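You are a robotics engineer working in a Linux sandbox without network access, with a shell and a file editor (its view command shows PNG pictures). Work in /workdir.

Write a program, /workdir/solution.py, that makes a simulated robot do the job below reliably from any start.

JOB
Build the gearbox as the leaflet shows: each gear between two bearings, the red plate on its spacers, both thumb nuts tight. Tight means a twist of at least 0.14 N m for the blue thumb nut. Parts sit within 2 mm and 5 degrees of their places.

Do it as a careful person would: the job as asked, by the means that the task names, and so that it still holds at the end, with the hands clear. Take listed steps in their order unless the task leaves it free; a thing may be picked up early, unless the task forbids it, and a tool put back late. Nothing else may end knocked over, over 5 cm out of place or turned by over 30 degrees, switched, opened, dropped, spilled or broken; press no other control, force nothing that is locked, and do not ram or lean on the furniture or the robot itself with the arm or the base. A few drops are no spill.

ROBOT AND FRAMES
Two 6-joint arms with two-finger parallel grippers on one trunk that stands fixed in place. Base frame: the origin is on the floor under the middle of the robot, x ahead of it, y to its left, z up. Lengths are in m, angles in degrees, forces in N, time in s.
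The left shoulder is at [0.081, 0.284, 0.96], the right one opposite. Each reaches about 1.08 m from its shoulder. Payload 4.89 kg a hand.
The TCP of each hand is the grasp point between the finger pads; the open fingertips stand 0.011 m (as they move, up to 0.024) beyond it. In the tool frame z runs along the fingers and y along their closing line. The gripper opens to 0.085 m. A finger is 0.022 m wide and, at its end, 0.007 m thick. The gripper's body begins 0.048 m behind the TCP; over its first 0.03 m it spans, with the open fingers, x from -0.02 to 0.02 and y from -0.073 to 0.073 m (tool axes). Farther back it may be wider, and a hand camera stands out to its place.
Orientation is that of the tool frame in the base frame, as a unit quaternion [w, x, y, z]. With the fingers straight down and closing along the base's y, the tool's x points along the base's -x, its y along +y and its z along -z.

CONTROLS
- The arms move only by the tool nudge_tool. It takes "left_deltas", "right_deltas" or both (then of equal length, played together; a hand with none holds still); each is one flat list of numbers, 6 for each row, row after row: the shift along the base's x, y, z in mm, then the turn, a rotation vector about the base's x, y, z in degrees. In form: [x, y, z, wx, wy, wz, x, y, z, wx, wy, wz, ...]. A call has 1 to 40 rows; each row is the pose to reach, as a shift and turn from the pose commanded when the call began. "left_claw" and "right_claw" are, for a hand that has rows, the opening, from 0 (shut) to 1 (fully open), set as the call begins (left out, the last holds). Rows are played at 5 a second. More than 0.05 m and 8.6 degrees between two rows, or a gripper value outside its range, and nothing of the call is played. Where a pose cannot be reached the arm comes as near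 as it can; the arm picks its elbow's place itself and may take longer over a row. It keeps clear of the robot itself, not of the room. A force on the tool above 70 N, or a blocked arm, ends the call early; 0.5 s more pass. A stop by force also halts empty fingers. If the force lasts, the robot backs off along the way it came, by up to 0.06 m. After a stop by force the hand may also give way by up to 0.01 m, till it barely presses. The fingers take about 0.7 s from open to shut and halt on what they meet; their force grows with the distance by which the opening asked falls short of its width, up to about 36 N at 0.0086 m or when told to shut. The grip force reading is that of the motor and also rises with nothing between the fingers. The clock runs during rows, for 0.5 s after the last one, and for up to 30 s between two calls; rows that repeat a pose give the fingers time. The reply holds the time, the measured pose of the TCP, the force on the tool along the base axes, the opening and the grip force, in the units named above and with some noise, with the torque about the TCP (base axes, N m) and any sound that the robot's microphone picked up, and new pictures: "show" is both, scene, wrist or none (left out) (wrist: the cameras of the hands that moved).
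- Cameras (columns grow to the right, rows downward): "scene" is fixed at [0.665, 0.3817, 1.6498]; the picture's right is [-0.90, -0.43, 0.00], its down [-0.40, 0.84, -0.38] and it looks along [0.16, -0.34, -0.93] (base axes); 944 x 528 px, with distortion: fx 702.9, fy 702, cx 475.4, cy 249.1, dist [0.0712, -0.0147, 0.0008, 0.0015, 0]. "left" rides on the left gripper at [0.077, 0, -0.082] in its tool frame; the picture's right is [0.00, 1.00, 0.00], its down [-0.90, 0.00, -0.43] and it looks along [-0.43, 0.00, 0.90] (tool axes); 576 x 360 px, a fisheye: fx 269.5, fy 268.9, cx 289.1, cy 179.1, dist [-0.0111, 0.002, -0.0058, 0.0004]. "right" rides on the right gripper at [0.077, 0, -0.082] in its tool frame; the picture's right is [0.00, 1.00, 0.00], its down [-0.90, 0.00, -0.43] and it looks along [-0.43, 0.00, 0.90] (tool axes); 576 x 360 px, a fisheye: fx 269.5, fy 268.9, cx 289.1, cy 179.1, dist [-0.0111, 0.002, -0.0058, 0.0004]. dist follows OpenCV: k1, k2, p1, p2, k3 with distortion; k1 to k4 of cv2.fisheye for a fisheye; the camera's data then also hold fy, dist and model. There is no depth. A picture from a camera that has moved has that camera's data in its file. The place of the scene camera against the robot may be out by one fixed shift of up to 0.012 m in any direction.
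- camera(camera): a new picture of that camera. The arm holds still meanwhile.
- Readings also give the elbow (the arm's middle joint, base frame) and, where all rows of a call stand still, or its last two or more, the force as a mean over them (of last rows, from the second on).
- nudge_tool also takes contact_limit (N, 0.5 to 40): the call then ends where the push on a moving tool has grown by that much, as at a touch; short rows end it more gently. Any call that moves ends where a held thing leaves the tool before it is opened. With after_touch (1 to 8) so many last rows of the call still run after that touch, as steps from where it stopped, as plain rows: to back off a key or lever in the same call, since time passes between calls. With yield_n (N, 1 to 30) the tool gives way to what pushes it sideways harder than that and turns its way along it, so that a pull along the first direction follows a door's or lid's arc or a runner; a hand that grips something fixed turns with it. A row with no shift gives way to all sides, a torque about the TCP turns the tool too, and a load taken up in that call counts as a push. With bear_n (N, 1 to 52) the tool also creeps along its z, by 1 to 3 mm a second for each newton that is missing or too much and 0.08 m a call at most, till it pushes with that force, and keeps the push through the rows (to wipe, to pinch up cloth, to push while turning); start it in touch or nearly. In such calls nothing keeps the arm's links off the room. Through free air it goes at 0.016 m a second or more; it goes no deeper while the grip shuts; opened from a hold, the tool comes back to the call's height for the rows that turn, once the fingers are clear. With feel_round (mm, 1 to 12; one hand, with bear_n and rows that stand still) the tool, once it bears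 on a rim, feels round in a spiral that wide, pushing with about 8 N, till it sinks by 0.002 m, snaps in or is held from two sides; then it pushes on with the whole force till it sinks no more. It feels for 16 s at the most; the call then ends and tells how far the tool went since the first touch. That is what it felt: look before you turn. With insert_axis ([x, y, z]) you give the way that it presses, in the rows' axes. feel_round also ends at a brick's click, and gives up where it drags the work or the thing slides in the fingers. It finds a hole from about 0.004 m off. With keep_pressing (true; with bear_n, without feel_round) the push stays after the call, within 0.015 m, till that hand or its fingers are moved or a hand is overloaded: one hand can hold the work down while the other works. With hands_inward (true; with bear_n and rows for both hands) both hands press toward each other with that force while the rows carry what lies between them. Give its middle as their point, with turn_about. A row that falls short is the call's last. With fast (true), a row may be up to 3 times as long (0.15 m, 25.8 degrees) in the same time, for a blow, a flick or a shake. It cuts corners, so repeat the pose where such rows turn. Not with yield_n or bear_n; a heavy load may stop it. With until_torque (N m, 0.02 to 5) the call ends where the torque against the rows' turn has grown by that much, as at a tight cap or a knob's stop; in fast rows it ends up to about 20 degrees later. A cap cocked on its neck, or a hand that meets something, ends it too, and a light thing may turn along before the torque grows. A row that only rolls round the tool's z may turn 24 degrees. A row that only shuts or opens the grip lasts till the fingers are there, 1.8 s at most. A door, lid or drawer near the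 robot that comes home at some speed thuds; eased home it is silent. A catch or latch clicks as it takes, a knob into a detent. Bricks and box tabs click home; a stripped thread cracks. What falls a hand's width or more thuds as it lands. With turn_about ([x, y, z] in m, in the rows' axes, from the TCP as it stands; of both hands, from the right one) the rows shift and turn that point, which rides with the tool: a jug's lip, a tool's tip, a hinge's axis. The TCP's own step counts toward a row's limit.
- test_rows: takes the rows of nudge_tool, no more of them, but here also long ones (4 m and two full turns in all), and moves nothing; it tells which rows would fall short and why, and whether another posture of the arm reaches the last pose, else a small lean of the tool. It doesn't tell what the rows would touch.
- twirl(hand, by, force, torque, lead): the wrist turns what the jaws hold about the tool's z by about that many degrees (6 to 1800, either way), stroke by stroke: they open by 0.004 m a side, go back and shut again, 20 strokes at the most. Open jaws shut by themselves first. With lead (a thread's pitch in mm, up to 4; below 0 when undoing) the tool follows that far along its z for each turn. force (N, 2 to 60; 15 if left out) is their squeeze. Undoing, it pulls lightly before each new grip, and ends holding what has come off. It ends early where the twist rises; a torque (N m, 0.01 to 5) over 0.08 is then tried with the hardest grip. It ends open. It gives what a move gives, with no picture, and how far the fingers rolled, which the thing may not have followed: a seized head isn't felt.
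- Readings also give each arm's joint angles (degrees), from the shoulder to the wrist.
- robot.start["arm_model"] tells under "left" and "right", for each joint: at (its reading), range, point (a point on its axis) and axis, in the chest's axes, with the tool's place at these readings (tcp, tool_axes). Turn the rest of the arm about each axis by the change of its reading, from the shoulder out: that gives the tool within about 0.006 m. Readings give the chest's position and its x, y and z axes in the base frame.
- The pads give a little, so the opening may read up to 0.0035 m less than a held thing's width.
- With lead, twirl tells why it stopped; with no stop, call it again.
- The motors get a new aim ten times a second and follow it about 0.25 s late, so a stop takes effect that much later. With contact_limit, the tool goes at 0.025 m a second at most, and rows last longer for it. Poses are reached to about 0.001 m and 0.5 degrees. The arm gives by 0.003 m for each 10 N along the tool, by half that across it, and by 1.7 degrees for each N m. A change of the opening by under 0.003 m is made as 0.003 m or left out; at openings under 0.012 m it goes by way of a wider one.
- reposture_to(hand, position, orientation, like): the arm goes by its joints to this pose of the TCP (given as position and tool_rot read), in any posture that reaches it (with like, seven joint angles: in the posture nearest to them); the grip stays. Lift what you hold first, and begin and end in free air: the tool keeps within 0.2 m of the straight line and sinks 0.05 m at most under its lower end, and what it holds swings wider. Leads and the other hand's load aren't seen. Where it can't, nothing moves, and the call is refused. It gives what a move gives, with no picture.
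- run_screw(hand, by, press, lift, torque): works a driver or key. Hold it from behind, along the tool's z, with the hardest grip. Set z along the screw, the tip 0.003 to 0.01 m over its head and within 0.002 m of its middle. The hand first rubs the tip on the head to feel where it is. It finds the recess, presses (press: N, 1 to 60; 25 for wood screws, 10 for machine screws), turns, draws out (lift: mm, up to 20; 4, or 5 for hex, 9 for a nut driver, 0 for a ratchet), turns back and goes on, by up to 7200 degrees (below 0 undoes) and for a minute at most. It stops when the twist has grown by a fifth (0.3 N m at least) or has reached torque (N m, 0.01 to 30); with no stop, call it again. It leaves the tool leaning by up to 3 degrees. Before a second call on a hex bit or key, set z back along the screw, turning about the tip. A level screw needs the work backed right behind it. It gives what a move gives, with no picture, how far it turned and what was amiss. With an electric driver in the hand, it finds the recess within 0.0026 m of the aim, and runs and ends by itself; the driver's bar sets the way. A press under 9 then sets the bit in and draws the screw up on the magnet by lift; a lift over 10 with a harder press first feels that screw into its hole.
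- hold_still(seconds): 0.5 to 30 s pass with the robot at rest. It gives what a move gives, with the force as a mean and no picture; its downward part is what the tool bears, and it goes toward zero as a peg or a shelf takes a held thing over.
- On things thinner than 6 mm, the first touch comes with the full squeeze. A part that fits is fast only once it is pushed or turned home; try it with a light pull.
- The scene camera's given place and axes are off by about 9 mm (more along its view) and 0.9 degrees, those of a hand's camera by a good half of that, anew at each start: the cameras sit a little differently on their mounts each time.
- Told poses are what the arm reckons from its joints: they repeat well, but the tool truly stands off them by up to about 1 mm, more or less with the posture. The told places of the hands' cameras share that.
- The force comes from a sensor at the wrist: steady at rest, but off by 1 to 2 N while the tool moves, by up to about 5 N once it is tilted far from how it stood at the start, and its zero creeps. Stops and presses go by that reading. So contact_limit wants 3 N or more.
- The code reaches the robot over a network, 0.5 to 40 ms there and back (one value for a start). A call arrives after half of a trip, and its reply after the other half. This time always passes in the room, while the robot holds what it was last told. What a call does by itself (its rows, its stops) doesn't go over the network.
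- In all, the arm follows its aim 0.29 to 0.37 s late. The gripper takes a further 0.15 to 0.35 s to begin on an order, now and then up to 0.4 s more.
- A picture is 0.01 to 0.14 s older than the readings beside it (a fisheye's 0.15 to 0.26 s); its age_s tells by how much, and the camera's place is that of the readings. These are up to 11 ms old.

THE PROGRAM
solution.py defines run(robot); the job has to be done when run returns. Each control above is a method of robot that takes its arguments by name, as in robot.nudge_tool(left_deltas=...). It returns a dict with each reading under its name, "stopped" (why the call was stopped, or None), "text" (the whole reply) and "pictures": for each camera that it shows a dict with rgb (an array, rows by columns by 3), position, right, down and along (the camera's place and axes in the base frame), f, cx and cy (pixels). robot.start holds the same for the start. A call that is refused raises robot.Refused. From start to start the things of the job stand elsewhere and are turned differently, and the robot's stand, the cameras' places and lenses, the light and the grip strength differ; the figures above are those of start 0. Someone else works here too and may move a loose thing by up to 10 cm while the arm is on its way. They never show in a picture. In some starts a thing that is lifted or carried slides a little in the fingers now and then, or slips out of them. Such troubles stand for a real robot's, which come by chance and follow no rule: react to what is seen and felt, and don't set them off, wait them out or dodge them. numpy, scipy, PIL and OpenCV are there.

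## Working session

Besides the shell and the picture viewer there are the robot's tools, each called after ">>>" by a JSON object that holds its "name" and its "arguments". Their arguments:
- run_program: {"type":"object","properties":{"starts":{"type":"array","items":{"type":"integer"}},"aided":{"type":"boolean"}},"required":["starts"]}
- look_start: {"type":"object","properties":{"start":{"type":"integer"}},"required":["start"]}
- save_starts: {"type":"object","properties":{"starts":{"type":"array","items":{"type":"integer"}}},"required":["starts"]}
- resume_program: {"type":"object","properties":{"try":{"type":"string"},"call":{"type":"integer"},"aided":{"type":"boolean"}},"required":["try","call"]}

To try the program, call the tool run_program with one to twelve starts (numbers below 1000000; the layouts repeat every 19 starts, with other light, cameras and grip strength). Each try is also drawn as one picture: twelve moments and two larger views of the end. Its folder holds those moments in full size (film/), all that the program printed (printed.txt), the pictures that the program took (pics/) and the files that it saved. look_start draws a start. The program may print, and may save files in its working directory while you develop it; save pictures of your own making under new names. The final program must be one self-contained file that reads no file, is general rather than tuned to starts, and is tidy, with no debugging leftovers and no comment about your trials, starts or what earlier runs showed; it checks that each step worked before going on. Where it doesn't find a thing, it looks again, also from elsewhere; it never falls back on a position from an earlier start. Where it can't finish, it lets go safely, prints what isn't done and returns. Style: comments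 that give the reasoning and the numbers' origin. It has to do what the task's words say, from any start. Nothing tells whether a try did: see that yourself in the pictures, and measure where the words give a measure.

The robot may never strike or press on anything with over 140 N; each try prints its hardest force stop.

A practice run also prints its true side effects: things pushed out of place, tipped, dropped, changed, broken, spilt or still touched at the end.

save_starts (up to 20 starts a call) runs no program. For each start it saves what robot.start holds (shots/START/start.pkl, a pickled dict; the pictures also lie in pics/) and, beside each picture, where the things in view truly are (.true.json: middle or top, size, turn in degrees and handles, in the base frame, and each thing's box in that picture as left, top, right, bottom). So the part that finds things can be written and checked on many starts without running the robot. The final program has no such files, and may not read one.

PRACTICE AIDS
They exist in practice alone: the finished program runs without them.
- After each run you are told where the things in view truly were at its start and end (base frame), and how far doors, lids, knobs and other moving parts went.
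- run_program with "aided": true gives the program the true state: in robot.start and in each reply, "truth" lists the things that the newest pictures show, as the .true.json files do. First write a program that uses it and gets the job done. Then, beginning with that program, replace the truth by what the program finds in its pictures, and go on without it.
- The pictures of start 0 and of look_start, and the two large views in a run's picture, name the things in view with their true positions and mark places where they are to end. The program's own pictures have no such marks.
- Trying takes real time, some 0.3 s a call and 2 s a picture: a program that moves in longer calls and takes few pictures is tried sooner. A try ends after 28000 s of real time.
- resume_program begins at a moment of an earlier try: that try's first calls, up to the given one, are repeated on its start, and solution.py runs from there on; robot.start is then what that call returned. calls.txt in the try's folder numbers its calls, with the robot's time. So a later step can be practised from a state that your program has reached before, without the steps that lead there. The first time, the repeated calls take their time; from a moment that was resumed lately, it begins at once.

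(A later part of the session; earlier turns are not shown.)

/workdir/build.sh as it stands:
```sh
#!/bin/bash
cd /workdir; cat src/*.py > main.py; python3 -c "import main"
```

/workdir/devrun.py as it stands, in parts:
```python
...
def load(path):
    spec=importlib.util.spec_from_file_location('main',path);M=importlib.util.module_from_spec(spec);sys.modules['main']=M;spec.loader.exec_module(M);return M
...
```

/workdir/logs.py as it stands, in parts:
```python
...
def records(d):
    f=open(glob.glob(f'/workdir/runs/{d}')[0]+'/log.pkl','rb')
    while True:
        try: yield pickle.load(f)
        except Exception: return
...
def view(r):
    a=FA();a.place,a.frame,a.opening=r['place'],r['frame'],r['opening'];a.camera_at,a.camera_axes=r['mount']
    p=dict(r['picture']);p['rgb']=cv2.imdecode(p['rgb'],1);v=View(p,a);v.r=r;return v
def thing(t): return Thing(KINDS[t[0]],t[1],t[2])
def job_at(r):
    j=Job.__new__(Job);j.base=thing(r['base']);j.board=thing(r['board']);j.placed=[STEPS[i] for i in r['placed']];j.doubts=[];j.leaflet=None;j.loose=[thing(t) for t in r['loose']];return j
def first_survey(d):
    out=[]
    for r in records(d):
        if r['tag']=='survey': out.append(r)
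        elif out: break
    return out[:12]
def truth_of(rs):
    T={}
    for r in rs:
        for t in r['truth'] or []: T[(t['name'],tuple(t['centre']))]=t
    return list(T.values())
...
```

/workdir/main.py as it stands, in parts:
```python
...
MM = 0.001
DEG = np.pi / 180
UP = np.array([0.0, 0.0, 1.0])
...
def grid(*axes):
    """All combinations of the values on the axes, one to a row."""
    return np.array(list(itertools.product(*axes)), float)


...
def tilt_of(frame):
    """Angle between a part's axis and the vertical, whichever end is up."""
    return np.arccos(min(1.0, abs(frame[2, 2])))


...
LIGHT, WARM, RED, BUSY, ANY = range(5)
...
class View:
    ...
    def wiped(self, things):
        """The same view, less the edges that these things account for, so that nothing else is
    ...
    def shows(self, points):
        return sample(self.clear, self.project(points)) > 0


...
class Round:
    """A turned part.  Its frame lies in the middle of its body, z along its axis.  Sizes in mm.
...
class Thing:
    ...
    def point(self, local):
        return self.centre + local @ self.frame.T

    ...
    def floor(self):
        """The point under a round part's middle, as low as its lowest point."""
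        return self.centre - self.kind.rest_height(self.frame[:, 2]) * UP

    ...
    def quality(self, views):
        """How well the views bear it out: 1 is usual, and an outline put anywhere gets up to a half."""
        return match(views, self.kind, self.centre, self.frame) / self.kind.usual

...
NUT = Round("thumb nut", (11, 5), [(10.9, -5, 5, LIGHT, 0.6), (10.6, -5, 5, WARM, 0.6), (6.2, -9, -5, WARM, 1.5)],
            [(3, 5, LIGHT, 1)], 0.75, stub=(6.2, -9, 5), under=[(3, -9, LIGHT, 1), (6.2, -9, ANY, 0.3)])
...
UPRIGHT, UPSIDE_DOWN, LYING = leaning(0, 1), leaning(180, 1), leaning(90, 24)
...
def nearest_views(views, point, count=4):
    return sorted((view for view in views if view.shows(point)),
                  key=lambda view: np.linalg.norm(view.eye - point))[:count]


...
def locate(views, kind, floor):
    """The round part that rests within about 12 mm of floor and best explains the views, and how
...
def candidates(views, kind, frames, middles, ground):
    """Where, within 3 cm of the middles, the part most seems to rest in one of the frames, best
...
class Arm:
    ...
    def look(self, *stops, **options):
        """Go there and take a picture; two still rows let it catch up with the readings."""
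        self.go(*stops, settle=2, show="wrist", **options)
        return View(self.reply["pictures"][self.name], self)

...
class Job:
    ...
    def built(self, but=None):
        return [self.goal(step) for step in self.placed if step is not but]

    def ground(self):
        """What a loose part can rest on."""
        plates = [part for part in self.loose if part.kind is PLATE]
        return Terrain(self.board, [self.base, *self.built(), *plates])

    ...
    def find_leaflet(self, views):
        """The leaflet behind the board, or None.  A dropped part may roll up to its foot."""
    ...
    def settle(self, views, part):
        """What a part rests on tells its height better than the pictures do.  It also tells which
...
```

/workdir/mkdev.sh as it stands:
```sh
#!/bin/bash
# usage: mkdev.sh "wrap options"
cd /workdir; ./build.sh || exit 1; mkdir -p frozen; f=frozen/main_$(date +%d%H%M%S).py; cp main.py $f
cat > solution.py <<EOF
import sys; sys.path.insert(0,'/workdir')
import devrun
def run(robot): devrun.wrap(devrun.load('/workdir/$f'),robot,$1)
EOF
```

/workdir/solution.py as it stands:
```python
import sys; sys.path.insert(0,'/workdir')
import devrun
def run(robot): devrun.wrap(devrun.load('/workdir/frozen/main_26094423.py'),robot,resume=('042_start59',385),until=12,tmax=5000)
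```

```bash
cd /workdir; cat runs/045_start59/events.txt | cut -c1-200; grep -n -E "LETGO|PRINT|survey|home" runs/042_start64/events.txt | cut -c1-200 | sed -n 14,36p; echo; grep -n -E "LETGO|PRINT|survey|home" runs/042_start62/events.txt | cut -c1-200 | sed -n 10,50p
```

```text
13 1095 survey rp [876  50 797] 0; tn [959  10 756] 0; tn [959  90 756] 0
16 1118  base [0.08 0.41] [875.11  49.91] yaw 0.50 
18 1123 inspect left red plate [875.2  49.9 798.9] tilt 0.0 moved [-0.9 -0.6  2. ] err [ 0.2 -0.1  4.9] tilt 180
23 1136 pick left grip 35 lean 45 cost 0.5 False gap 0.044
35 1193  feel 0.4 lat [ 0.2 -0.3] [0.7, -0.2, 1.6] 
39 1204  base [-0.16 -0.57] [874.96  49.34] yaw 0.48 
41 1211 inspect left red plate [754.2  50.  764.3] tilt 0.0 moved [-0.7 -0.3 -0.5] err [0.2 0.  4.3] tilt 0
45 1220 pick left grip 35 lean 0 cost 0.5 True gap 0.044
47 1226  held [-0. -0. -0.] -0.5 q 1.12/1.09 err [ 0.4 -0.8  3.9] tilt 0
50 1235  feel -0.4 lat [0.4 0.1] [-0.8, -0.5, 0.4] NO TOUCH
53 1239  base [ 0.13 -0.11] [875.09  49.23] yaw 0.75 
53 1239 home red plate 0 37 True err [ 0.1 -0.8  3.8] tilt 0
54:149 423 survey rp [704   0 764] 0; lb [ 814 -122  751] 0; tn [907 -40 757] 0; tn [908  40 756] 0; sb [790 225 752] 0; sb [727 225 752] 0; s [952 -35 754] 0; s [625  89 747] 90
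61:163 482 home large bearing -32.5 30 True err [-0.4  0.6 -0.4] tilt 0
68:177 516 home small bearing 12.9 30 True err [ 0.  -1.4 -0.4] tilt 0
75:191 550 home small bearing 45.75 30 True err [ 0.3 -0.3 -0.4] tilt 0
81:209 602 home spacer -76 14 True err [-0.2 -0.2 -0.4] tilt 0
94:241 685 home spacer 76 14 True err [ 0.2 -0.3 -0.4] tilt 0
101:255 718 home red plate 0 37 True err [ 0.8 -0.7  3.6] tilt 0
109:275 773 LETGO thumb nut [844.  51. 830.]
110:276 775 PRINT trouble: let go on purpose
112:286 796 home thumb nut 76 52 False err [-17.5  20.5   7.6] tilt 0
113:299 824 survey tn [842  54 801] 0
116:307 870 LETGO thumb nut [829.  71. 829.]
117:308 872 PRINT trouble: let go on purpose
119:317 888 home thumb nut 76 52 False err [ 2.5 28.4  6.6] tilt 105
120:330 918 survey tn [875 155 755] 24
121:333 956 PRINT trouble: the thumb nut is not where it was seen
123:341 970 home thumb nut 76 52 False err [ 2.9 28.2  6.6] tilt 102
124:354 998 survey tn [876 224 752] 0
125:357 1035 PRINT trouble: the thumb nut is not where it was seen
127:365 1048 home thumb nut 76 52 False err [ 3.8 28.1  6.6] tilt 102
128:378 1077 survey tn [876 155 755] 38
129:381 1116 PRINT trouble: the thumb nut is not where it was seen
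131:389 1130 home thumb nut 76 52 False err [ 3.1 28.8  6.6] tilt 96

44:119 352 LETGO small gear [848.  76. 836.]
45:120 354 PRINT trouble: let go on purpose
47:126 366 home small gear 45.75 17 False err [ 0.2 31.8 -0.1] tilt 0
48:139 394 survey rp [705 -50 764] 0; sg [846  68 764] 0; lb [ 790 -205  752] 0; tn [907  -9 758] 0; tn [908 -90 757] 0; sb [804  91 751] 0; sb [745  71 751] 0; lg [ 875 -220  766] 0; s [ 881 -281  76
51:147 437 LETGO small gear [827.   4. 837.]
52:148 438 PRINT trouble: let go on purpose
54:154 451 home small gear 45.75 17 False err [-3.  -7.2 -7.1] tilt 0
55:167 480 survey rp [705 -50 765] 0; sg [827   3 781] 0; lb [ 790 -205  752] 0; tn [907 -90 757] 0; tn [908 -10 757] 0; sb [745  71 752] 0; sb [804  91 752] 0; lg [ 875 -220  766] 0; s [ 881 -281  76
58:174 517 LETGO small gear [825.  -4. 836.]
59:175 518 PRINT trouble: let go on purpose
61:181 531 home small gear 45.75 17 True err [-0.1 -0.  -0.1] tilt 0
62:194 559 survey rp [704 -50 765] 0; lb [ 790 -205  752] 0; tn [908 -90 757] 0; tn [907 -10 757] 0; sb [745  71 752] 0; sb [804  91 752] 0; lg [ 875 -219  766] 0; s [ 881 -280  761] 0; s [ 692 -301  
65:202 594 LETGO large gear [ 873. -215.  837.]
66:203 596 PRINT trouble: let go on purpose
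68:209 607 home large gear -32.5 17 False err [  0.5 -45.5  -0.1] tilt 0
69:222 638 survey rp [705 -50 764] 0; lb [ 790 -205  752] 0; tn [907  -9 758] 0; tn [908 -89 757] 0; sb [804  91 752] 0; sb [745  71 751] 0; lg [ 877 -225  769] 40; s [ 881 -281  762] 0; s [ 693 -302 
76:235 692 home large gear -32.5 17 True err [-0.1  0.5 -0.1] tilt 0
79:243 714 LETGO large bearing [823. -89. 825.]
80:244 715 PRINT trouble: let go on purpose
82:250 728 home large bearing -32.5 30 True err [ 0.2  0.7 -0.1] tilt 0
83:263 757 survey rp [704 -50 765] 0; tn [908 -10 757] 0; tn [907 -89 757] 0; sb [745  71 752] 0; sb [803  91 753] 0; s [ 694 -302  760] 0; s [ 881 -281  761] 0
86:270 789 LETGO small bearing [822. -18. 825.]
87:271 790 PRINT trouble: let go on purpose
89:277 803 home small bearing 12.9 30 False err [  4.3 -14.6   1.9] tilt 9
90:290 834 survey rp [704 -50 766] 0; tn [908 -90 757] 0; tn [907 -10 757] 0; sb [745  71 752] 0; sb [875 105 753] 0; s [ 881 -280  761] 0; s [ 692 -301  762] 0
93:297 876 LETGO small bearing [760.  51. 825.]
94:298 878 PRINT trouble: let go on purpose
96:304 890 home small bearing 12.9 30 False err [  3.9 -15.1   1.9] tilt 9
97:317 921 survey rp [705 -50 764] 0; tn [907  -9 758] 0; tn [908 -89 757] 0; sb [762  48 752] 0; sb [875 105 754] 0; s [ 881 -281  761] 0; s [ 693 -302  760] 0
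113:346 1013 home small bearing 12.9 30 False err [ 0.1  0.9 -3.1] tilt 18
114:346 1013 PRINT trouble: the small bearing is not in its place
116:351 1021 home small bearing 12.9 30 False err [ 0.1  1.1 -3.1] tilt 18
117:364 1051 survey rp [705 -50 764] 0; tn [908 -10 757] 0; tn [908 -90 757] 0; sb [825 -37 788] 20; sb [875 175 753] 0; s [ 881 -281  761] 0; s [ 694 -302  760] 0
133:393 1141 PRINT trouble: the small bearing did not go in
136:404 1175 home small bearing 12.9 30 False err [  5.2 -18.    2.9] tilt 0
137:417 1203 survey rp [704 -51 765] 0; tn [908 -90 757] 0; tn [908 -10 757] 0; sb [690  90 751] 0; sb [875 105 754] 0; s [ 881 -280  761] 0; s [ 692 -301  762] 0
147:434 1267 home small bearing 12.9 30 False err [-0.8 -0.  -3.1] tilt 16
148:434 1267 PRINT trouble: the small bearing is not in its place
150:439 1276 home small bearing 12.9 30 False err [-0.7  0.1 -3.1] tilt 16
151:452 1304 survey rp [705 -50 764] 0; tn [907 -10 758] 0; tn [908 -90 757] 0; sb [875 105 753] 0; sb [875 175 753] 0; s [ 881 -281  762] 0; s [ 693 -302  761] 0
152:455 1338 PRINT trouble: the small bearing is not where it was seen
```

```bash
cd /workdir; ./mkdev.sh "resume=('042_start64',317),tmax=5000"
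```

```text
(no output)
```

>>> {"name": "resume_program", "arguments": {"try": "042_start64", "call": 317, "aided": true}}

```text
start 64: the program ran to its end; ended at 1750 s after 215 calls; force stops 0; side effects: none; picture: runs/046_start64/film.png
truly, at the start (base frame, m): small sealed bearing middle [0.79, 0.225, 0.752], turned -90.0 degrees; small sealed bearing middle [0.777, 0.143, 0.752], turned 63.0 degrees; small gear middle [0.875, 0.225, 0.767], turned -90.0 degrees; small sealed bearing middle [0.727, 0.225, 0.752], turned 108.0 degrees; small sealed bearing middle [0.715, 0.16, 0.752], turned -90.0 degrees; medium gear middle [0.875, 0.155, 0.767], turned -90.0 degrees; large sealed bearing middle [0.79, -0.155, 0.752], turned -90.0 degrees; large sealed bearing middle [0.79, -0.225, 0.752], turned -90.0 degrees; large gear middle [0.866, -0.149, 0.764], turned -145.0 degrees; gearbox top plate middle [0.705, 0.0, 0.76], turned -90.0 degrees; spacer sleeve middle [0.625, 0.089, 0.746], turned 98.0 degrees; spacer sleeve middle [0.953, -0.035, 0.754], turned 86.0 degrees; blue thumb nut middle [0.908, 0.04, 0.755], turned -90.0 degrees; blue thumb nut middle [0.908, -0.04, 0.755], turned -90.0 degrees; gearbox kit board middle [0.79, 0.0, 0.751], turned -90.0 degrees; gearbox base plate middle [0.825, 0.0, 0.777], turned -90.0 degrees
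truly, at the end (base frame, m): small sealed bearing middle [0.826, 0.013, 0.786], turned 178.0 degrees; small sealed bearing middle [0.826, 0.046, 0.76], turned -16.0 degrees; small gear middle [0.826, 0.046, 0.773], turned -157.0 degrees; medium gear middle [0.825, 0.013, 0.773], turned -168.0 degrees; large sealed bearing middle [0.825, -0.034, 0.786], turned 118.0 degrees; large gear middle [0.825, -0.034, 0.773], turned 12.0 degrees; gearbox top plate middle [0.825, -0.001, 0.789], turned -91.0 degrees; spacer sleeve middle [0.826, 0.076, 0.77], turned -153.0 degrees; blue thumb nut middle [0.825, -0.077, 0.806], turned -172.0 degrees; blue thumb nut middle [0.825, 0.047, 0.8], turned 36.0 degrees
[16] trouble: the thumb nut is not where it was seen
[34] trouble: the thumb nut is not where it was seen
[51] trouble: the thumb nut is not where it was seen
[68] trouble: the thumb nut is not where it was seen
[86] trouble: the thumb nut is not where it was seen
[104] trouble: the thumb nut is not where it was seen
[122] trouble: the thumb nut is not where it was seen
[143] trouble: the fingers did not close on the thumb nut
[161] trouble: the thumb nut is not where it was seen
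[178] trouble: the thumb nut is not where it was seen
[195] trouble: the thumb nut is not where it was seen
[212] trouble: the thumb nut is not where it was seen
[212] giving up: it failed too often
[215] not done: place thumb nut, tighten thumb nut, tighten thumb nut
real 1158 s, sim 1750 s
```

```bash
cd /workdir; cat runs/046_start64/events.txt | cut -c1-200 | head -40; export OMP_NUM_THREADS=1 OPENBLAS_NUM_THREADS=1; cat > t_v.py <<'EOF'
from logs import *
import sys
R=[r for r in records(sys.argv[1]) if r['n'] in map(int,sys.argv[2:])]
print([(r['n'],r['tag']) for r in R])
ims=[view(r).rgb[:, 60:520] for r in R]
while len(ims)%4: ims.append(0*ims[0])
cv2.imwrite('v/look.png',np.vstack([np.hstack(ims[i:i+4]) for i in range(0,len(ims),4)])[...,::-1])
EOF
python3 t_v.py 046_start64 2 9 15 16 33 34 50 51
```

```text
13 917 survey tn [825  46 799] 90
16 956 PRINT trouble: the thumb nut is not where it was seen
31 990 survey tn [876 225 754] 24
34 1029 PRINT trouble: the thumb nut is not where it was seen
49 1063 survey tn [825  46 799] 70
51 1100 PRINT trouble: the thumb nut is not where it was seen
66 1130 survey tn [797 -56 777] 57
68 1168 PRINT trouble: the thumb nut is not where it was seen
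83 1199 survey tn [875 155 755] 23
86 1238 PRINT trouble: the thumb nut is not where it was seen
101 1271 survey tn [876 224 752] 0
104 1310 PRINT trouble: the thumb nut is not where it was seen
119 1342 survey tn [825  46 799] 90
122 1381 PRINT trouble: the thumb nut is not where it was seen
137 1414 survey tn [825  45 800] 90
140 1454 inspect left thumb nut [825.8  46.4 801. ] tilt 76.0 moved [0.6 0.9 1. ] err [ 1.8 -0.6  0. ] tilt 105
143 1463 PRINT trouble: the fingers did not close on the thumb nut
158 1496 survey tn [875 154 755] 26
161 1536 PRINT trouble: the thumb nut is not where it was seen
176 1567 survey tn [ 591 -141  762] 90
178 1604 PRINT trouble: the thumb nut is not where it was seen
193 1638 survey tn [875 224 754] 0
195 1674 PRINT trouble: the thumb nut is not where it was seen
210 1705 survey tn [826  45 800] 90
212 1743 PRINT trouble: the thumb nut is not where it was seen
212 1743 PRINT giving up: it failed too often
215 1750 PRINT not done: place thumb nut, tighten thumb nut, tighten thumb nut
[(2, 'survey'), (9, 'survey'), (15, 'inspect'), (16, 'inspect'), (33, 'inspect'), (34, 'inspect'), (50, 'inspect'), (51, 'inspect')]
```

View /workdir/v/look.png

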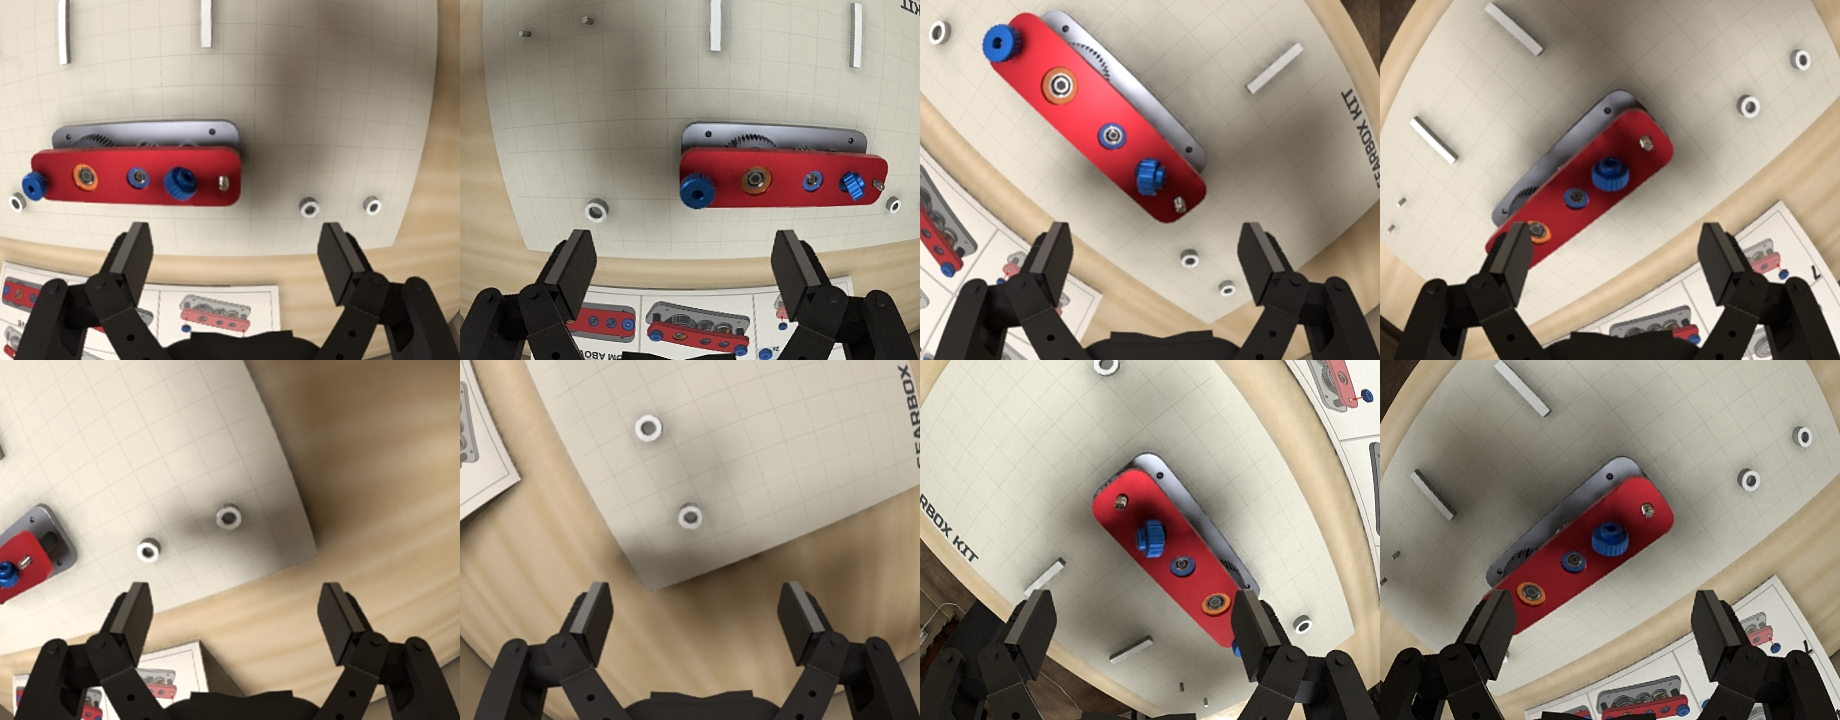

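```bash
cd /workdir; export OMP_NUM_THREADS=1 OPENBLAS_NUM_THREADS=1; cat > t_n64.py <<'EOF'
from logs import *
import time
np.set_printoptions(suppress=True,linewidth=220,precision=2)
R={r['n']:r for r in records('046_start64')}
ins=[n for n in R if R[n]['tag']=='inspect']
print(ins)
for a,b in zip(ins[::2],ins[1::2]):
    r=R[b];part=thing(r['loose'][0])
    if np.linalg.norm(part.centre[:2]-[.825,.046])>.01: continue
    t0=time.time();j=job_at(r);V=[view(R[a]),view(r)]
    p,q=locate(V,NUT,part.floor());s=j.settle(V,p)
    print(b,p.centre/MM,p.frame[:,2],'q %.2f'%q,'settled',s.centre/MM,s.frame[:,2],'%.2f %.2f %.2f'%(s.quality(V),s.quality(V[:1]),s.quality(V[1:])),'%.0fs'%(time.time()-t0))
    if b==140: pickle.dump((s.centre,s.frame),open('/tmp/s.pkl','wb'))
print([t for t in R[140]['truth'] if 'nut' in t['name']])
EOF
python3 t_n64.py; ls runs/046_start64/; sed -n '455,465p' runs/046_start64/calls.txt
```

```text
[15, 16, 33, 34, 50, 51, 67, 68, 85, 86, 103, 104, 121, 122, 139, 140, 160, 161, 177, 178, 194, 195, 211, 212]
16 [824.65  45.45 801.41] [ 1.  -0.1  0. ] q 0.49 settled [824.2  46.9 803.6] [-1.   0.1 -0. ] 0.43 0.43 0.39 1s
51 [831.63  42.74 788.78] [-0.99 -0.12  0.  ] q 0.43 settled [831.63  42.74 788.78] [-0.99 -0.12  0.  ] 0.43 0.46 0.36 1s
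122 [824.77  45.45 801.23] [ 1.   -0.09  0.  ] q 0.47 settled [824.55  46.89 803.6 ] [-1.    0.09 -0.  ] 0.39 0.39 0.35 1s
140 [825.77  46.39 801.02] [-0.82 -0.53 -0.24] q 0.49 settled [825.77  46.39 801.02] [-0.82 -0.53 -0.24] 0.49 0.41 0.53 1s
212 [824.89  47.49 795.05] [-0.95  0.3   0.  ] q 0.47 settled [824.89  47.49 795.05] [-0.95  0.3   0.  ] 0.47 0.43 0.46 1s
[{'name': 'blue thumb nut', 'centre': [0.825, -0.077, 0.806], 'size': [0.022, 0.022, 0.014], 'yaw': -172.0, 'tilt': 0, 'foot_top_z': [0.799, 0.813]}, {'name': 'blue thumb nut', 'centre': [0.824, 0.047, 0.801], 'size': [0.022, 0.022, 0.014], 'yaw': 40.0, 'tilt': 105, 'foot_top_z': [0.785, 0.817]}]
calls.txt
events.txt
film
film.png
log.pkl
pics
printed.txt
solution.py
455 1446.7 s nudge_tool
456 1450.2 s nudge_tool
457 1453.9 s nudge_tool
458 1459.7 s nudge_tool
459 1461.8 s nudge_tool
460 1463.1 s nudge_tool
461 1464.6 s nudge_tool
462 1465.5 s nudge_tool
463 1469.9 s nudge_tool
464 1471.9 s nudge_tool
465 1473.9 s nudge_tool
```

```bash
cd /workdir; cat mk_nuts.py t_nuts.py; ls -la nuts.pkl
```

```text
# inspect view pairs of nuts with truth
from logs import *
import sys
out=[]
for d in sorted(sum((glob.glob(f'runs/{p}_start*') for p in sys.argv[1:]),[])):
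    d=d[5:];ev=open(f'runs/{d}/events.txt').read()
    if 'inspect' not in ev or 'thumb nut' not in ev: continue
    prev=None;sv=[]
    for r in records(d):
        if len(r['placed'])<12: continue
        if r['tag']=='inspect' and prev and prev['tag']=='inspect':
            eye=r['place']+r['frame']@r['mount'][0];aim=eye+r['frame']@np.array([-np.sin(25*DEG),0,np.cos(25*DEG)])*.17
            T=[t for t in r['truth'] or [] if 'nut' in t['name']]
            if T:
                t=min(T,key=lambda t:np.linalg.norm((t['centre']-aim)[:2]))
                if np.linalg.norm((t['centre']-aim)[:2])<.03: out.append((d,prev,r,t))
        prev=r
print([(d,r['n'],t['tilt']) for d,_,r,t in out if t['tilt']>3],len(out));pickle.dump(out,open('nuts.pkl','wb'))
from logs import *
D=pickle.load(open('nuts.pkl','rb'));bad=0
for d,a,b,t in D:
    views=[view(a),view(b)]
    c=np.array(t['centre']);j=job_at(b)
    if not all(v.shows(c) for v in views): continue
    p=j.settle(views,locate(views,NUT,c-7*MM*UP)[0]);tilt=np.arccos(p.frame[2,2])/DEG
    if t['tilt']>3 or tilt>3: print(d,b['n'],'tilt',t['tilt'],np.round(c,3),'-> tilt %.0f q %.2f'%(tilt,p.quality(views)),np.round((p.centre-2*MM*p.frame[:,2]-c)/MM,1))
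-rw-r--r-- 1 agent agent 65918771 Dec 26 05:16 nuts.pkl
```

```bash
cd /workdir; export OMP_NUM_THREADS=1 OPENBLAS_NUM_THREADS=1; cat > t_nuts3.py <<'EOF'
from logs import *
import time
np.set_printoptions(suppress=True,linewidth=220,precision=2)
D=pickle.load(open('nuts.pkl','rb'))
odd=[x for x in D if x[3]['tilt']>3];flat=[x for x in D if x[3]['tilt']<=3][::4]
R={r['n']:r for r in records('046_start64')}
red=[('046',R[b-1],R[b],[t for t in R[b]['truth'] if 'nut' in t['name']][-1]) for b in (16,51,122,140,212)]
R={r['n']:r for r in records('042_start64')};b=min(n for n in R if n>300 and R[n]['tag']=='inspect')+1
red.append(('042',R[b-1],R[b],min([t for t in R[b]['truth'] if 'nut' in t['name']],key=lambda t:abs(t['centre'][1]-.054))))
def model(rims,rings=[(3,5,LIGHT,1)],under=[(3,-9,LIGHT,1),(6.2,-9,ANY,.3)]): return Round("thumb nut",(11,5),rims,rings,.75,stub=(6.2,-9,5),under=under)
MODELS={'old':NUT,
 'warm':model([(10.6,-5,5,WARM,1.2),(6.2,-9,-5,WARM,1.5)]),
 'any':model([(10.9,-5,5,ANY,.4),(10.6,-5,5,WARM,.8),(6.2,-9,-5,WARM,1.5)]),
 'less':model([(10.9,-5,5,LIGHT,.25),(10.6,-5,5,WARM,.95),(6.2,-9,-5,WARM,1.5)])}
S=[(d,b['n'],t,[view(a),view(b)],job_at(b)) for d,a,b,t in red+odd+flat]
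for nm,K in MODELS.items():
    M.NUT=K;E=[];print(nm)
    for d,n,t,V,j in S:
        c=np.array(t['centre'])
        if not all(v.shows(c) for v in V): continue
        p0,q0=locate(V,K,c-(7 if t['tilt']<3 else 10)*MM*UP);p=j.settle(V,p0);tilt=np.arccos(p.frame[2,2])/DEG;e=(p.centre-2*MM*p.frame[:,2]-c)/MM
        if t['tilt']>3 or tilt>3 or len(d)==3: print('  ',d,n,'tilt',t['tilt'],'-> %.0f q %.2f (%.2f)'%(tilt,p.quality(V),q0),e,p.frame[:2,2],p0.frame[:,2])
        else: E.append([*e,p.quality(V)])
    print('   flat',len(E),np.mean(E,0),np.std(E,0))
EOF
timeout 550 python3 t_nuts3.py
```

```text
old
   046 16 tilt 105 -> 90 q 0.42 (0.49) [ 2.17 -0.29  2.6 ] [-1.    0.09] [ 1.   -0.09  0.  ]
   046 51 tilt 105 -> 90 q 0.32 (0.45) [ 1.91 -2.24  1.03] [-0.67  0.74] [ 0.65 -0.71 -0.28]
   046 122 tilt 105 -> 90 q 0.39 (0.47) [ 2.5 -0.3  2.6] [-1.    0.09] [ 1.   -0.09  0.  ]
   046 140 tilt 105 -> 90 q 0.47 (0.47) [ 2.33  1.14 -6.96] [-0.99 -0.13] [-0.99 -0.13  0.  ]
   046 212 tilt 84 -> 90 q 0.47 (0.47) [ 1.85  0.15 -5.41] [-0.97  0.26] [-0.97  0.26  0.  ]
   042 302 tilt 0 -> 0 q 0.82 (0.82) [-0.26 -0.39 -0.4 ] [0. 0.] [0. 0. 1.]
   027_start11 452 tilt 180 -> 180 q 0.87 (0.95) [-0.25  0.46 -0.7 ] [ 0. -0.] [ 0. -0. -1.]
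   027_start11 464 tilt 90 -> 90 q 0.81 (0.81) [-0.54 -0.65 -0.7 ] [ 0.01 -1.  ] [ 0.01 -1.    0.  ]
   027_start11 496 tilt 43 -> 43 q 0.88 (0.94) [-1.06  0.34  0.02] [ 0.3  -0.62] [ 0.3  -0.62  0.73]
   027_start8 767 tilt 151 -> 149 q 0.96 (0.96) [-0.57  1.31  0.23] [0.01 0.51] [ 0.01  0.51 -0.86]
   027_start8 810 tilt 90 -> 90 q 0.79 (0.80) [-0.05  0.82 -0.4 ] [-0.01  1.  ] [-0.01  1.    0.  ]
   027_start8 867 tilt 180 -> 180 q 0.91 (0.88) [-0.47  0.44 -0.4 ] [0. 0.] [0. 0. 1.]
   027_start8 897 tilt 180 -> 180 q 0.58 (0.58) [0.1  0.55 0.2 ] [ 0. -0.] [ 0. -0. -1.]
   037_start16 570 tilt 180 -> 180 q 0.69 (0.65) [-0.    0.33 -0.  ] [0. 0.] [0. 0. 1.]
   037_start16 583 tilt 180 -> 180 q 0.90 (0.84) [-0.4   0.01 -0.  ] [0. 0.] [0. 0. 1.]
   037_start21 397 tilt 180 -> 180 q 0.76 (0.70) [ 0.22 -0.9  -0.61] [0. 0.] [0. 0. 1.]
   037_start21 432 tilt 180 -> 180 q 0.93 (0.93) [ 0.49 -0.3  -0.61] [0. 0.] [0. 0. 1.]
   037_start21 509 tilt 180 -> 90 q 0.56 (0.56) [-1.52  1.42 -1.6 ] [ 0.58 -0.81] [ 0.58 -0.81  0.  ]
   037_start21 522 tilt 180 -> 180 q 0.49 (0.51) [ 0.17 -1.63 -2.13] [0. 0.] [-0.07 -0.24  0.97]
   037_start21 523 tilt 180 -> 180 q 0.96 (0.91) [ 0.1  -0.82 -0.61] [0. 0.] [0. 0. 1.]
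   037_start21 558 tilt 180 -> 180 q 0.95 (0.94) [ 0.02 -0.47 -0.61] [0. 0.] [0. 0. 1.]
   037_start21 593 tilt 180 -> 180 q 0.87 (0.90) [-0.19 -0.82 -0.61] [0. 0.] [0. 0. 1.]
   037_start21 624 tilt 180 -> 90 q 0.58 (0.58) [-1.56  2.22 -1.56] [ 0.58 -0.81] [ 0.58 -0.81  0.  ]
   037_start21 638 tilt 180 -> 180 q 0.43 (0.45) [ 0.07 -0.46 -2.37] [0. 0.] [0. 0. 1.]
   037_start21 639 tilt 180 -> 180 q 0.92 (0.91) [ 0.06 -1.16 -0.61] [0. 0.] [0. 0. 1.]
   037_start21 672 tilt 180 -> 180 q 0.91 (0.93) [ 0.07 -0.34 -0.61] [0. 0.] [0. 0. 1.]
   037_start21 703 tilt 180 -> 180 q 0.90 (0.87) [ 0.61 -0.38 -0.61] [0. 0.] [0. 0. 1.]
   037_start21 738 tilt 180 -> 180 q 0.93 (0.95) [ 0.6  -0.35 -0.61] [0. 0.] [0. 0. 1.]
   flat 23 [-0.11  0.07 -0.09  0.97] [0.51 0.5  0.46 0.05]
warm
   046 16 tilt 105 -> 107 q 0.98 (0.98) [-0.22  0.2   1.23] [ 0.71 -0.64] [ 0.71 -0.64 -0.28]
   046 51 tilt 105 -> 107 q 0.99 (0.99) [-0.01 -0.11  0.22] [ 0.68 -0.68] [ 0.68 -0.68 -0.29]
   046 122 tilt 105 -> 106 q 0.99 (0.99) [0.01 0.11 0.76] [ 0.74 -0.61] [ 0.74 -0.61 -0.28]
   046 140 tilt 105 -> 112 q 0.93 (0.93) [-0.47 -0.    1.46] [ 0.66 -0.65] [ 0.66 -0.65 -0.37]
   046 212 tilt 84 -> 90 q 0.91 (0.91) [-0.86  0.01  0.3 ] [ 0.55 -0.83] [ 0.55 -0.83  0.  ]
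   042 302 tilt 0 -> 0 q 1.09 (1.10) [-0.17 -0.38 -0.4 ] [0. 0.] [0. 0. 1.]
   027_start11 452 tilt 180 -> 180 q 0.93 (1.02) [-0.09  0.33 -0.7 ] [ 0. -0.] [ 0. -0. -1.]
   027_start11 464 tilt 90 -> 90 q 0.93 (0.93) [-0.53 -0.65 -0.7 ] [ 0.02 -1.  ] [ 0.02 -1.    0.  ]
   027_start11 496 tilt 43 -> 44 q 1.01 (1.05) [-1.09  0.41  0.11] [ 0.3  -0.63] [ 0.3  -0.63  0.72]
   027_start8 767 tilt 151 -> 151 q 1.07 (1.07) [-0.53  1.27  0.09] [0.01 0.49] [ 0.01  0.49 -0.87]
   027_start8 810 tilt 90 -> 90 q 0.86 (0.87) [-0.02  0.68 -0.4 ] [-0.02  1.  ] [-0.02  1.    0.  ]
   027_start8 867 tilt 180 -> 180 q 1.00 (1.00) [-0.45  0.45 -0.4 ] [0. 0.] [0. 0. 1.]
   027_start8 897 tilt 180 -> 90 q 0.91 (0.91) [-1.77  1.87  0.34] [ 0.83 -0.55] [ 0.83 -0.55  0.  ]
   037_start16 570 tilt 180 -> 180 q 0.82 (0.81) [ 0.13  0.33 -0.  ] [0. 0.] [0. 0. 1.]
   037_start16 583 tilt 180 -> 180 q 0.96 (0.93) [-0.37 -0.14 -0.  ] [0. 0.] [0. 0. 1.]
   037_start21 397 tilt 180 -> 180 q 0.92 (0.91) [ 0.31 -0.89 -0.61] [0. 0.] [0. 0. 1.]
   037_start21 432 tilt 180 -> 180 q 0.96 (1.00) [ 0.4  -0.32 -0.61] [0. 0.] [0. 0. 1.]
   037_start21 509 tilt 180 -> 0 q 0.81 (0.81) [ 0.17 -0.94 -3.29] [0. 0.] [0. 0. 1.]
   037_start21 522 tilt 180 -> 0 q 0.50 (0.50) [  0.14  -5.62 -12.95] [0. 0.] [0. 0. 1.]
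   037_start21 523 tilt 180 -> 180 q 1.01 (0.98) [ 0.09 -0.82 -0.61] [0. 0.] [0. 0. 1.]
   037_start21 558 tilt 180 -> 180 q 0.99 (1.01) [-0.05 -0.52 -0.61] [0. 0.] [0. 0. 1.]
   037_start21 593 tilt 180 -> 180 q 0.93 (0.98) [-0.21 -0.83 -0.61] [0. 0.] [0. 0. 1.]
   037_start21 624 tilt 180 -> 90 q 0.88 (0.88) [ 1.73 -2.58 -1.4 ] [-0.47  0.88] [-0.47  0.88  0.  ]
   037_start21 638 tilt 180 -> 180 q 0.43 (0.46) [ 0.27  0.22 -3.16] [0. 0.] [0. 0. 1.]
   037_start21 639 tilt 180 -> 180 q 0.95 (0.96) [ 0.26 -1.22 -0.61] [0. 0.] [0. 0. 1.]
   037_start21 672 tilt 180 -> 180 q 0.95 (1.00) [ 0.06 -0.39 -0.61] [0. 0.] [0. 0. 1.]
   037_start21 703 tilt 180 -> 180 q 1.01 (0.99) [ 0.56 -0.26 -0.61] [0. 0.] [0. 0. 1.]
   037_start21 738 tilt 180 -> 180 q 0.97 (1.01) [ 0.53 -0.39 -0.61] [0. 0.] [0. 0. 1.]
   flat 23 [-0.1   0.07 -0.09  1.07] [0.52 0.5  0.46 0.03]
any
   046 16 tilt 105 -> 106 q 0.84 (0.84) [-0.14  0.16  1.13] [ 0.71 -0.65] [ 0.71 -0.65 -0.28]
   046 51 tilt 105 -> 106 q 0.85 (0.85) [ 0.02 -0.16  0.1 ] [ 0.68 -0.67] [ 0.68 -0.67 -0.28]
   046 122 tilt 105 -> 106 q 0.86 (0.86) [0.01 0.15 0.93] [ 0.72 -0.64] [ 0.72 -0.64 -0.28]
   046 140 tilt 105 -> 110 q 0.79 (0.79) [-0.35 -0.04  1.33] [ 0.67 -0.66] [ 0.67 -0.66 -0.35]
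   046 212 tilt 84 -> 90 q 0.81 (0.81) [-0.89  0.01  0.26] [ 0.55 -0.83] [ 0.55 -0.83  0.  ]
   042 302 tilt 0 -> 0 q 0.93 (0.94) [-0.21 -0.4  -0.4 ] [0. 0.] [0. 0. 1.]
   027_start11 452 tilt 180 -> 180 q 0.84 (0.95) [-0.15  0.37 -0.7 ] [ 0. -0.] [ 0. -0. -1.]
   027_start11 464 tilt 90 -> 90 q 0.82 (0.83) [-0.54 -0.7  -0.7 ] [ 0.02 -1.  ] [ 0.02 -1.    0.  ]
   027_start11 496 tilt 43 -> 44 q 0.91 (0.96) [-1.09  0.38  0.08] [ 0.29 -0.63] [ 0.29 -0.63  0.72]
   027_start8 767 tilt 151 -> 150 q 0.96 (0.96) [-0.54  1.28  0.13] [0.02 0.5 ] [ 0.02  0.5  -0.87]
   027_start8 810 tilt 90 -> 90 q 0.78 (0.80) [-0.06  0.75 -0.4 ] [-0.02  1.  ] [-0.02  1.    0.  ]
   027_start8 867 tilt 180 -> 180 q 0.93 (0.90) [-0.44  0.42 -0.4 ] [0. 0.] [0. 0. 1.]
   027_start8 897 tilt 180 -> 33 q 0.77 (0.77) [-0.43  1.25 -0.96] [ 0.26 -0.49] [ 0.26 -0.49  0.84]
   037_start16 570 tilt 180 -> 180 q 0.74 (0.69) [ 0.09  0.33 -0.  ] [0. 0.] [0. 0. 1.]
   037_start16 583 tilt 180 -> 180 q 0.90 (0.84) [-0.39 -0.12 -0.  ] [0. 0.] [0. 0. 1.]
   037_start21 397 tilt 180 -> 180 q 0.80 (0.77) [ 0.31 -0.92 -0.61] [0. 0.] [0. 0. 1.]
   037_start21 432 tilt 180 -> 180 q 0.92 (0.93) [ 0.44 -0.33 -0.61] [0. 0.] [0. 0. 1.]
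   037_start21 509 tilt 180 -> 40 q 0.74 (0.74) [ 1.32 -1.48 -2.19] [-0.56  0.31] [-0.56  0.31  0.77]
   037_start21 522 tilt 180 -> 180 q 0.44 (0.44) [ 0.16 -4.02 -7.18] [0. 0.] [0. 0. 1.]
   037_start21 523 tilt 180 -> 180 q 0.95 (0.91) [ 0.08 -0.83 -0.61] [0. 0.] [0. 0. 1.]
   037_start21 558 tilt 180 -> 180 q 0.94 (0.94) [-0.02 -0.51 -0.61] [0. 0.] [0. 0. 1.]
   037_start21 593 tilt 180 -> 180 q 0.87 (0.91) [-0.2  -0.85 -0.61] [0. 0.] [0. 0. 1.]
   037_start21 624 tilt 180 -> 90 q 0.74 (0.74) [ 1.72 -2.47 -1.35] [-0.48  0.88] [-0.48  0.88  0.  ]
   037_start21 638 tilt 180 -> 180 q 0.42 (0.43) [ 0.14 -0.19 -2.72] [0. 0.] [0. 0. 1.]
   037_start21 639 tilt 180 -> 180 q 0.91 (0.90) [ 0.14 -1.21 -0.61] [0. 0.] [0. 0. 1.]
   037_start21 672 tilt 180 -> 180 q 0.91 (0.93) [ 0.06 -0.38 -0.61] [0. 0.] [0. 0. 1.]
   037_start21 703 tilt 180 -> 180 q 0.92 (0.89) [ 0.56 -0.34 -0.61] [0. 0.] [0. 0. 1.]
   037_start21 738 tilt 180 -> 180 q 0.93 (0.95) [ 0.54 -0.39 -0.61] [0. 0.] [0. 0. 1.]
   flat 23 [-0.1   0.06 -0.09  0.98] [0.51 0.5  0.46 0.04]
less
   046 16 tilt 105 -> 106 q 0.77 (0.77) [-0.11  0.04  0.82] [ 0.75 -0.6 ] [ 0.75 -0.6  -0.28]
   046 51 tilt 105 -> 106 q 0.76 (0.76) [ 0.03 -0.19  0.05] [ 0.68 -0.68] [ 0.68 -0.68 -0.28]
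   046 122 tilt 105 -> 107 q 0.78 (0.78) [0.11 0.04 0.54] [ 0.74 -0.61] [ 0.74 -0.61 -0.29]
   046 140 tilt 105 -> 90 q 0.63 (0.64) [ 1.78 -0.14  2.6 ] [ 0.11 -0.99] [ 0.11 -0.99  0.  ]
   046 212 tilt 84 -> 90 q 0.69 (0.69) [-0.89  0.04  0.2 ] [ 0.55 -0.83] [ 0.55 -0.83  0.  ]
   042 302 tilt 0 -> 0 q 0.97 (0.98) [-0.19 -0.39 -0.4 ] [0. 0.] [0. 0. 1.]
   027_start11 452 tilt 180 -> 180 q 0.89 (0.99) [-0.14  0.36 -0.7 ] [ 0. -0.] [ 0. -0. -1.]
   027_start11 464 tilt 90 -> 90 q 0.88 (0.88) [-0.53 -0.67 -0.7 ] [ 0.02 -1.  ] [ 0.02 -1.    0.  ]
   027_start11 496 tilt 43 -> 44 q 0.96 (1.00) [-1.09  0.4   0.09] [ 0.3  -0.63] [ 0.3  -0.63  0.72]
   027_start8 767 tilt 151 -> 150 q 1.02 (1.02) [-0.54  1.28  0.11] [0.01 0.49] [ 0.01  0.49 -0.87]
   027_start8 810 tilt 90 -> 90 q 0.83 (0.84) [-0.04  0.73 -0.4 ] [-0.02  1.  ] [-0.02  1.    0.  ]
   027_start8 867 tilt 180 -> 180 q 0.97 (0.95) [-0.46  0.44 -0.4 ] [0. 0.] [0. 0. 1.]
   027_start8 897 tilt 180 -> 180 q 0.76 (0.76) [0.1  0.62 0.59] [ 0. -0.] [ 0. -0. -1.]
   037_start16 570 tilt 180 -> 180 q 0.77 (0.74) [ 0.11  0.32 -0.  ] [0. 0.] [0. 0. 1.]
   037_start16 583 tilt 180 -> 180 q 0.94 (0.89) [-0.39 -0.12 -0.  ] [0. 0.] [0. 0. 1.]
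   037_start21 397 tilt 180 -> 180 q 0.85 (0.82) [ 0.29 -0.9  -0.61] [0. 0.] [0. 0. 1.]
   037_start21 432 tilt 180 -> 180 q 0.95 (0.97) [ 0.42 -0.33 -0.61] [0. 0.] [0. 0. 1.]
   037_start21 509 tilt 180 -> 180 q 0.64 (0.64) [ 0.17 -1.03  0.26] [0. 0.] [0. 0. 1.]
   037_start21 522 tilt 180 -> 180 q 0.46 (0.46) [ 0.17 -4.26 -7.61] [0. 0.] [0. 0. 1.]
   037_start21 523 tilt 180 -> 180 q 0.99 (0.95) [ 0.08 -0.82 -0.61] [0. 0.] [0. 0. 1.]
   037_start21 558 tilt 180 -> 180 q 0.97 (0.98) [-0.04 -0.52 -0.61] [0. 0.] [0. 0. 1.]
   037_start21 593 tilt 180 -> 180 q 0.90 (0.95) [-0.2  -0.84 -0.61] [0. 0.] [0. 0. 1.]
   037_start21 624 tilt 180 -> 90 q 0.73 (0.73) [-2.33 -1.48 -1.29] [0.84 0.54] [0.84 0.54 0.  ]
   037_start21 638 tilt 180 -> 180 q 0.43 (0.44) [ 0.2  -0.   -2.94] [0. 0.] [0. 0. 1.]
   037_start21 639 tilt 180 -> 180 q 0.94 (0.94) [ 0.2  -1.21 -0.61] [0. 0.] [0. 0. 1.]
   037_start21 672 tilt 180 -> 180 q 0.94 (0.97) [ 0.06 -0.38 -0.61] [0. 0.] [0. 0. 1.]
   037_start21 703 tilt 180 -> 180 q 0.96 (0.94) [ 0.56 -0.31 -0.61] [0. 0.] [0. 0. 1.]
   037_start21 738 tilt 180 -> 180 q 0.96 (0.98) [ 0.54 -0.39 -0.61] [0. 0.] [0. 0. 1.]
   flat 23 [-0.1   0.06 -0.09  1.03] [0.51 0.5  0.46 0.04]
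```

```bash
cd /workdir; export OMP_NUM_THREADS=1 OPENBLAS_NUM_THREADS=1; cat > t_nuts4.py <<'EOF'
from logs import *
import time,sys
def model(rims,usual,rings=[(3,5,LIGHT,1)],under=[(3,-9,LIGHT,1),(6.2,-9,ANY,.3)]): return Round("thumb nut",(11,5),rims,rings,usual,stub=(6.2,-9,5),under=under)
MODELS={'old':NUT,'warm':model([(10.6,-5,5,WARM,1.2),(6.2,-9,-5,WARM,1.5)],.8),
 'less':model([(10.9,-5,5,LIGHT,.2),(10.6,-5,5,WARM,1),(6.2,-9,-5,WARM,1.5)],.77)}
for d in sorted(glob.glob('runs/042_start*')):
    d=d[5:];rs=first_survey(d);V=[view(r) for r in rs];j=job_at(rs[-1]);j.leaflet=j.find_leaflet(V)
    T=[np.array(t['centre']) for t in truth_of(rs) if 'nut' in t['name']]
    table=j.board.point(MM*grid(range(-210,271,60),range(-390,391,60),[-8]));out=[]
    for nm,K in MODELS.items():
        spots=list(itertools.islice(candidates(V,K,UPRIGHT,table,j.ground()),6))
        F=[locate(nearest_views(V,s),K,s) for s in spots]
        ok=[min(np.linalg.norm(p.centre-c) for c in T)<.008 for p,q in F]
        out.append('%s %s'%(nm,' '.join(('%.2f'%q if o else '(%.2f)'%q) for (p,q),o in zip(F,ok))))
    print(d,' | '.join(out),flush=True)
EOF
timeout 570 python3 t_nuts4.py
```

```text
042_start53 old 0.96 1.00 (0.52) (0.57) (0.43) (0.57) | warm 0.97 1.01 (0.79) (0.52) (0.48) (0.51) | less 0.99 1.02 (0.75) (0.54) (0.52) (0.43)
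042_start54 old 1.05 1.04 (0.48) (0.42) (0.37) (0.46) | warm 1.05 1.01 (0.79) (0.47) (0.34) (0.42) | less 1.07 1.04 (0.75) (0.47) (0.44) (0.41)
042_start55 old 1.03 1.01 (0.56) (0.55) (0.56) (0.67) | warm 1.02 1.00 (0.55) (0.83) (0.57) (0.51) | less 1.04 1.02 (0.56) (0.79) (0.57) (0.53)
042_start56 old 1.00 1.00 (0.54) (0.49) (0.63) (0.35) | warm 1.00 1.01 (0.78) (0.44) (0.50) (0.45) | less 1.02 1.03 (0.74) (0.41) (0.52) (0.44)
042_start57 old 0.96 0.93 (0.46) (0.62) (0.54) (0.51) | warm 0.95 0.97 (0.75) (0.46) (0.43) (0.44) | less 0.97 0.97 (0.72) (0.48) (0.43) (0.43)
042_start58 old 1.01 1.06 (0.50) (0.60) (0.55) (0.54) | warm 1.05 1.00 (0.77) (0.52) (0.54) (0.51) | less 1.07 1.02 (0.52) (0.73) (0.55) (0.53)
042_start59 old 1.06 1.03 (0.48) (0.57) (0.64) (0.44) | warm 1.04 1.02 (0.78) (0.51) (0.47) (0.31) | less 1.07 1.04 (0.75) (0.33) (0.44) (0.29)
042_start60 old 1.02 1.05 (0.54) (0.38) (0.49) (0.45) | warm 1.03 1.05 (0.78) (0.37) (0.52) (0.48) | less 1.04 1.07 (0.74) (0.38) (0.49) (0.52)
042_start61 old 1.02 1.02 (0.55) (0.32) (0.40) (0.55) | warm 1.04 1.03 (0.42) (0.80) (0.41) (0.38) | less 1.05 1.05 (0.39) (0.76) (0.38) (0.58)
042_start62 old 1.00 0.99 (0.42) (0.63) (0.45) (0.49) | warm 0.99 1.00 (0.80) (0.46) (0.49) (0.50) | less 1.01 1.02 (0.75) (0.50) (0.41) (0.49)
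042_start63 old 1.05 1.05 (0.41) (0.46) (0.50) (0.56) | warm 1.05 1.05 (0.79) (0.46) (0.48) (0.45) | less 1.06 1.06 (0.75) (0.51) (0.42) (0.44)
042_start64 old 1.04 1.02 (0.55) (0.49) (0.29) (0.66) | warm 1.04 1.03 (0.81) (0.46) (0.49) (0.47) | less 1.06 1.05 (0.77) (0.41) (0.51) (0.49)
```

```bash
cd /workdir; export OMP_NUM_THREADS=1 OPENBLAS_NUM_THREADS=1; cat > t_nuts5.py <<'EOF'
from logs import *
import time,sys
def model(rims,usual,rings=[(3,5,LIGHT,1)],under=[(3,-9,LIGHT,1),(6.2,-9,ANY,.3)]): return Round("thumb nut",(11,5),rims,rings,usual,stub=(6.2,-9,5),under=under)
K=model([(10.6,-5,5,WARM,1.2),(6.2,-9,-5,WARM,1.5)],.8)
for d in ['042_start53','042_start55']:
    rs=first_survey(d);V=[view(r) for r in rs];j=job_at(rs[-1]);j.leaflet=j.find_leaflet(V)
    table=j.board.point(MM*grid(range(-210,271,60),range(-390,391,60),[-8]))
    for s in itertools.islice(candidates(V,K,UPRIGHT,table,j.ground()),5):
        p,q=locate(nearest_views(V,s),K,s);t=min(truth_of(rs),key=lambda t:np.linalg.norm(t['centre']-p.centre))
        print(d,np.round((p.centre-j.board.centre)/MM),'%.0f %.2f'%(tilt_of(p.frame)/DEG,q),t['name'],np.round(np.linalg.norm(t['centre']-p.centre)/MM))
# late surveys, when only nuts are left
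for d in ['042_start53','042_start54','042_start55','042_start56','042_start57','042_start58','042_start60','042_start63']:
    rs=[r for r in records(d) if r['tag']=='survey' and len(r['placed'])>=12][:12]
    if not rs: continue
    V=[view(r) for r in rs];j=job_at(rs[-1]);j.leaflet=j.find_leaflet(V);W=[v.wiped(j.built()) for v in V];j.loose=[]
    table=j.board.point(MM*grid(range(-210,271,60),range(-390,391,60),[-8]));out=[]
    for s in itertools.islice(candidates(W,K,UPRIGHT,table,j.ground()),5):
        p,q=locate(nearest_views(W,s),K,s);t=min(truth_of(rs),key=lambda t:np.linalg.norm(t['centre']-p.centre))
        out.append('%s %.0f %.2f %s'%(np.round((p.centre-j.board.centre)/MM),tilt_of(p.frame)/DEG,q,'NUT' if 'nut' in t['name'] and np.linalg.norm(t['centre']-p.centre)<.008 else ''))
    print(d,len(rs[-1]['placed']),' | '.join(out),flush=True)
EOF
timeout 570 python3 t_nuts5.py
```

```text
042_start53 [119.  35.   9.] 0 0.97 blue thumb nut 2.0
042_start53 [119. -44.   9.] 0 1.01 blue thumb nut 3.0
042_start53 [-83. -37.  14.] 38 0.79 gearbox top plate 33.0
042_start53 [-73. 155.   1.] 0 0.52 small sealed bearing 3.0
042_start53 [ 268. -259.   -1.] 44 0.48 large gear 169.0
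042_start55 [111.  55.   9.] 0 1.02 blue thumb nut 2.0
042_start55 [118. -41.   9.] 0 1.00 blue thumb nut 3.0
042_start55 [-59. 140.   0.] 0 0.55 small sealed bearing 3.0
042_start55 [-84. -34.  14.] 37 0.83 gearbox top plate 33.0
042_start55 [-74. 224.   1.] 0 0.57 small sealed bearing 3.0
042_start54 12 [119.  40.   8.] 0 1.02 NUT | [119. -40.   9.] 0 1.03 NUT | [  86. -170.   10.] 37 0.52  | [ 84. 153.   6.] 0 0.30  | [ 86. 225.   3.] 0 0.35 
042_start57 12 [119.  38.   7.] 0 0.99 NUT | [120. -40.   8.] 0 1.03 NUT | [  86. -170.    8.] 35 0.55  | [ 85. 225.   4.] 0 0.34  | [ 13. -77.  11.] 90 0.44 
```

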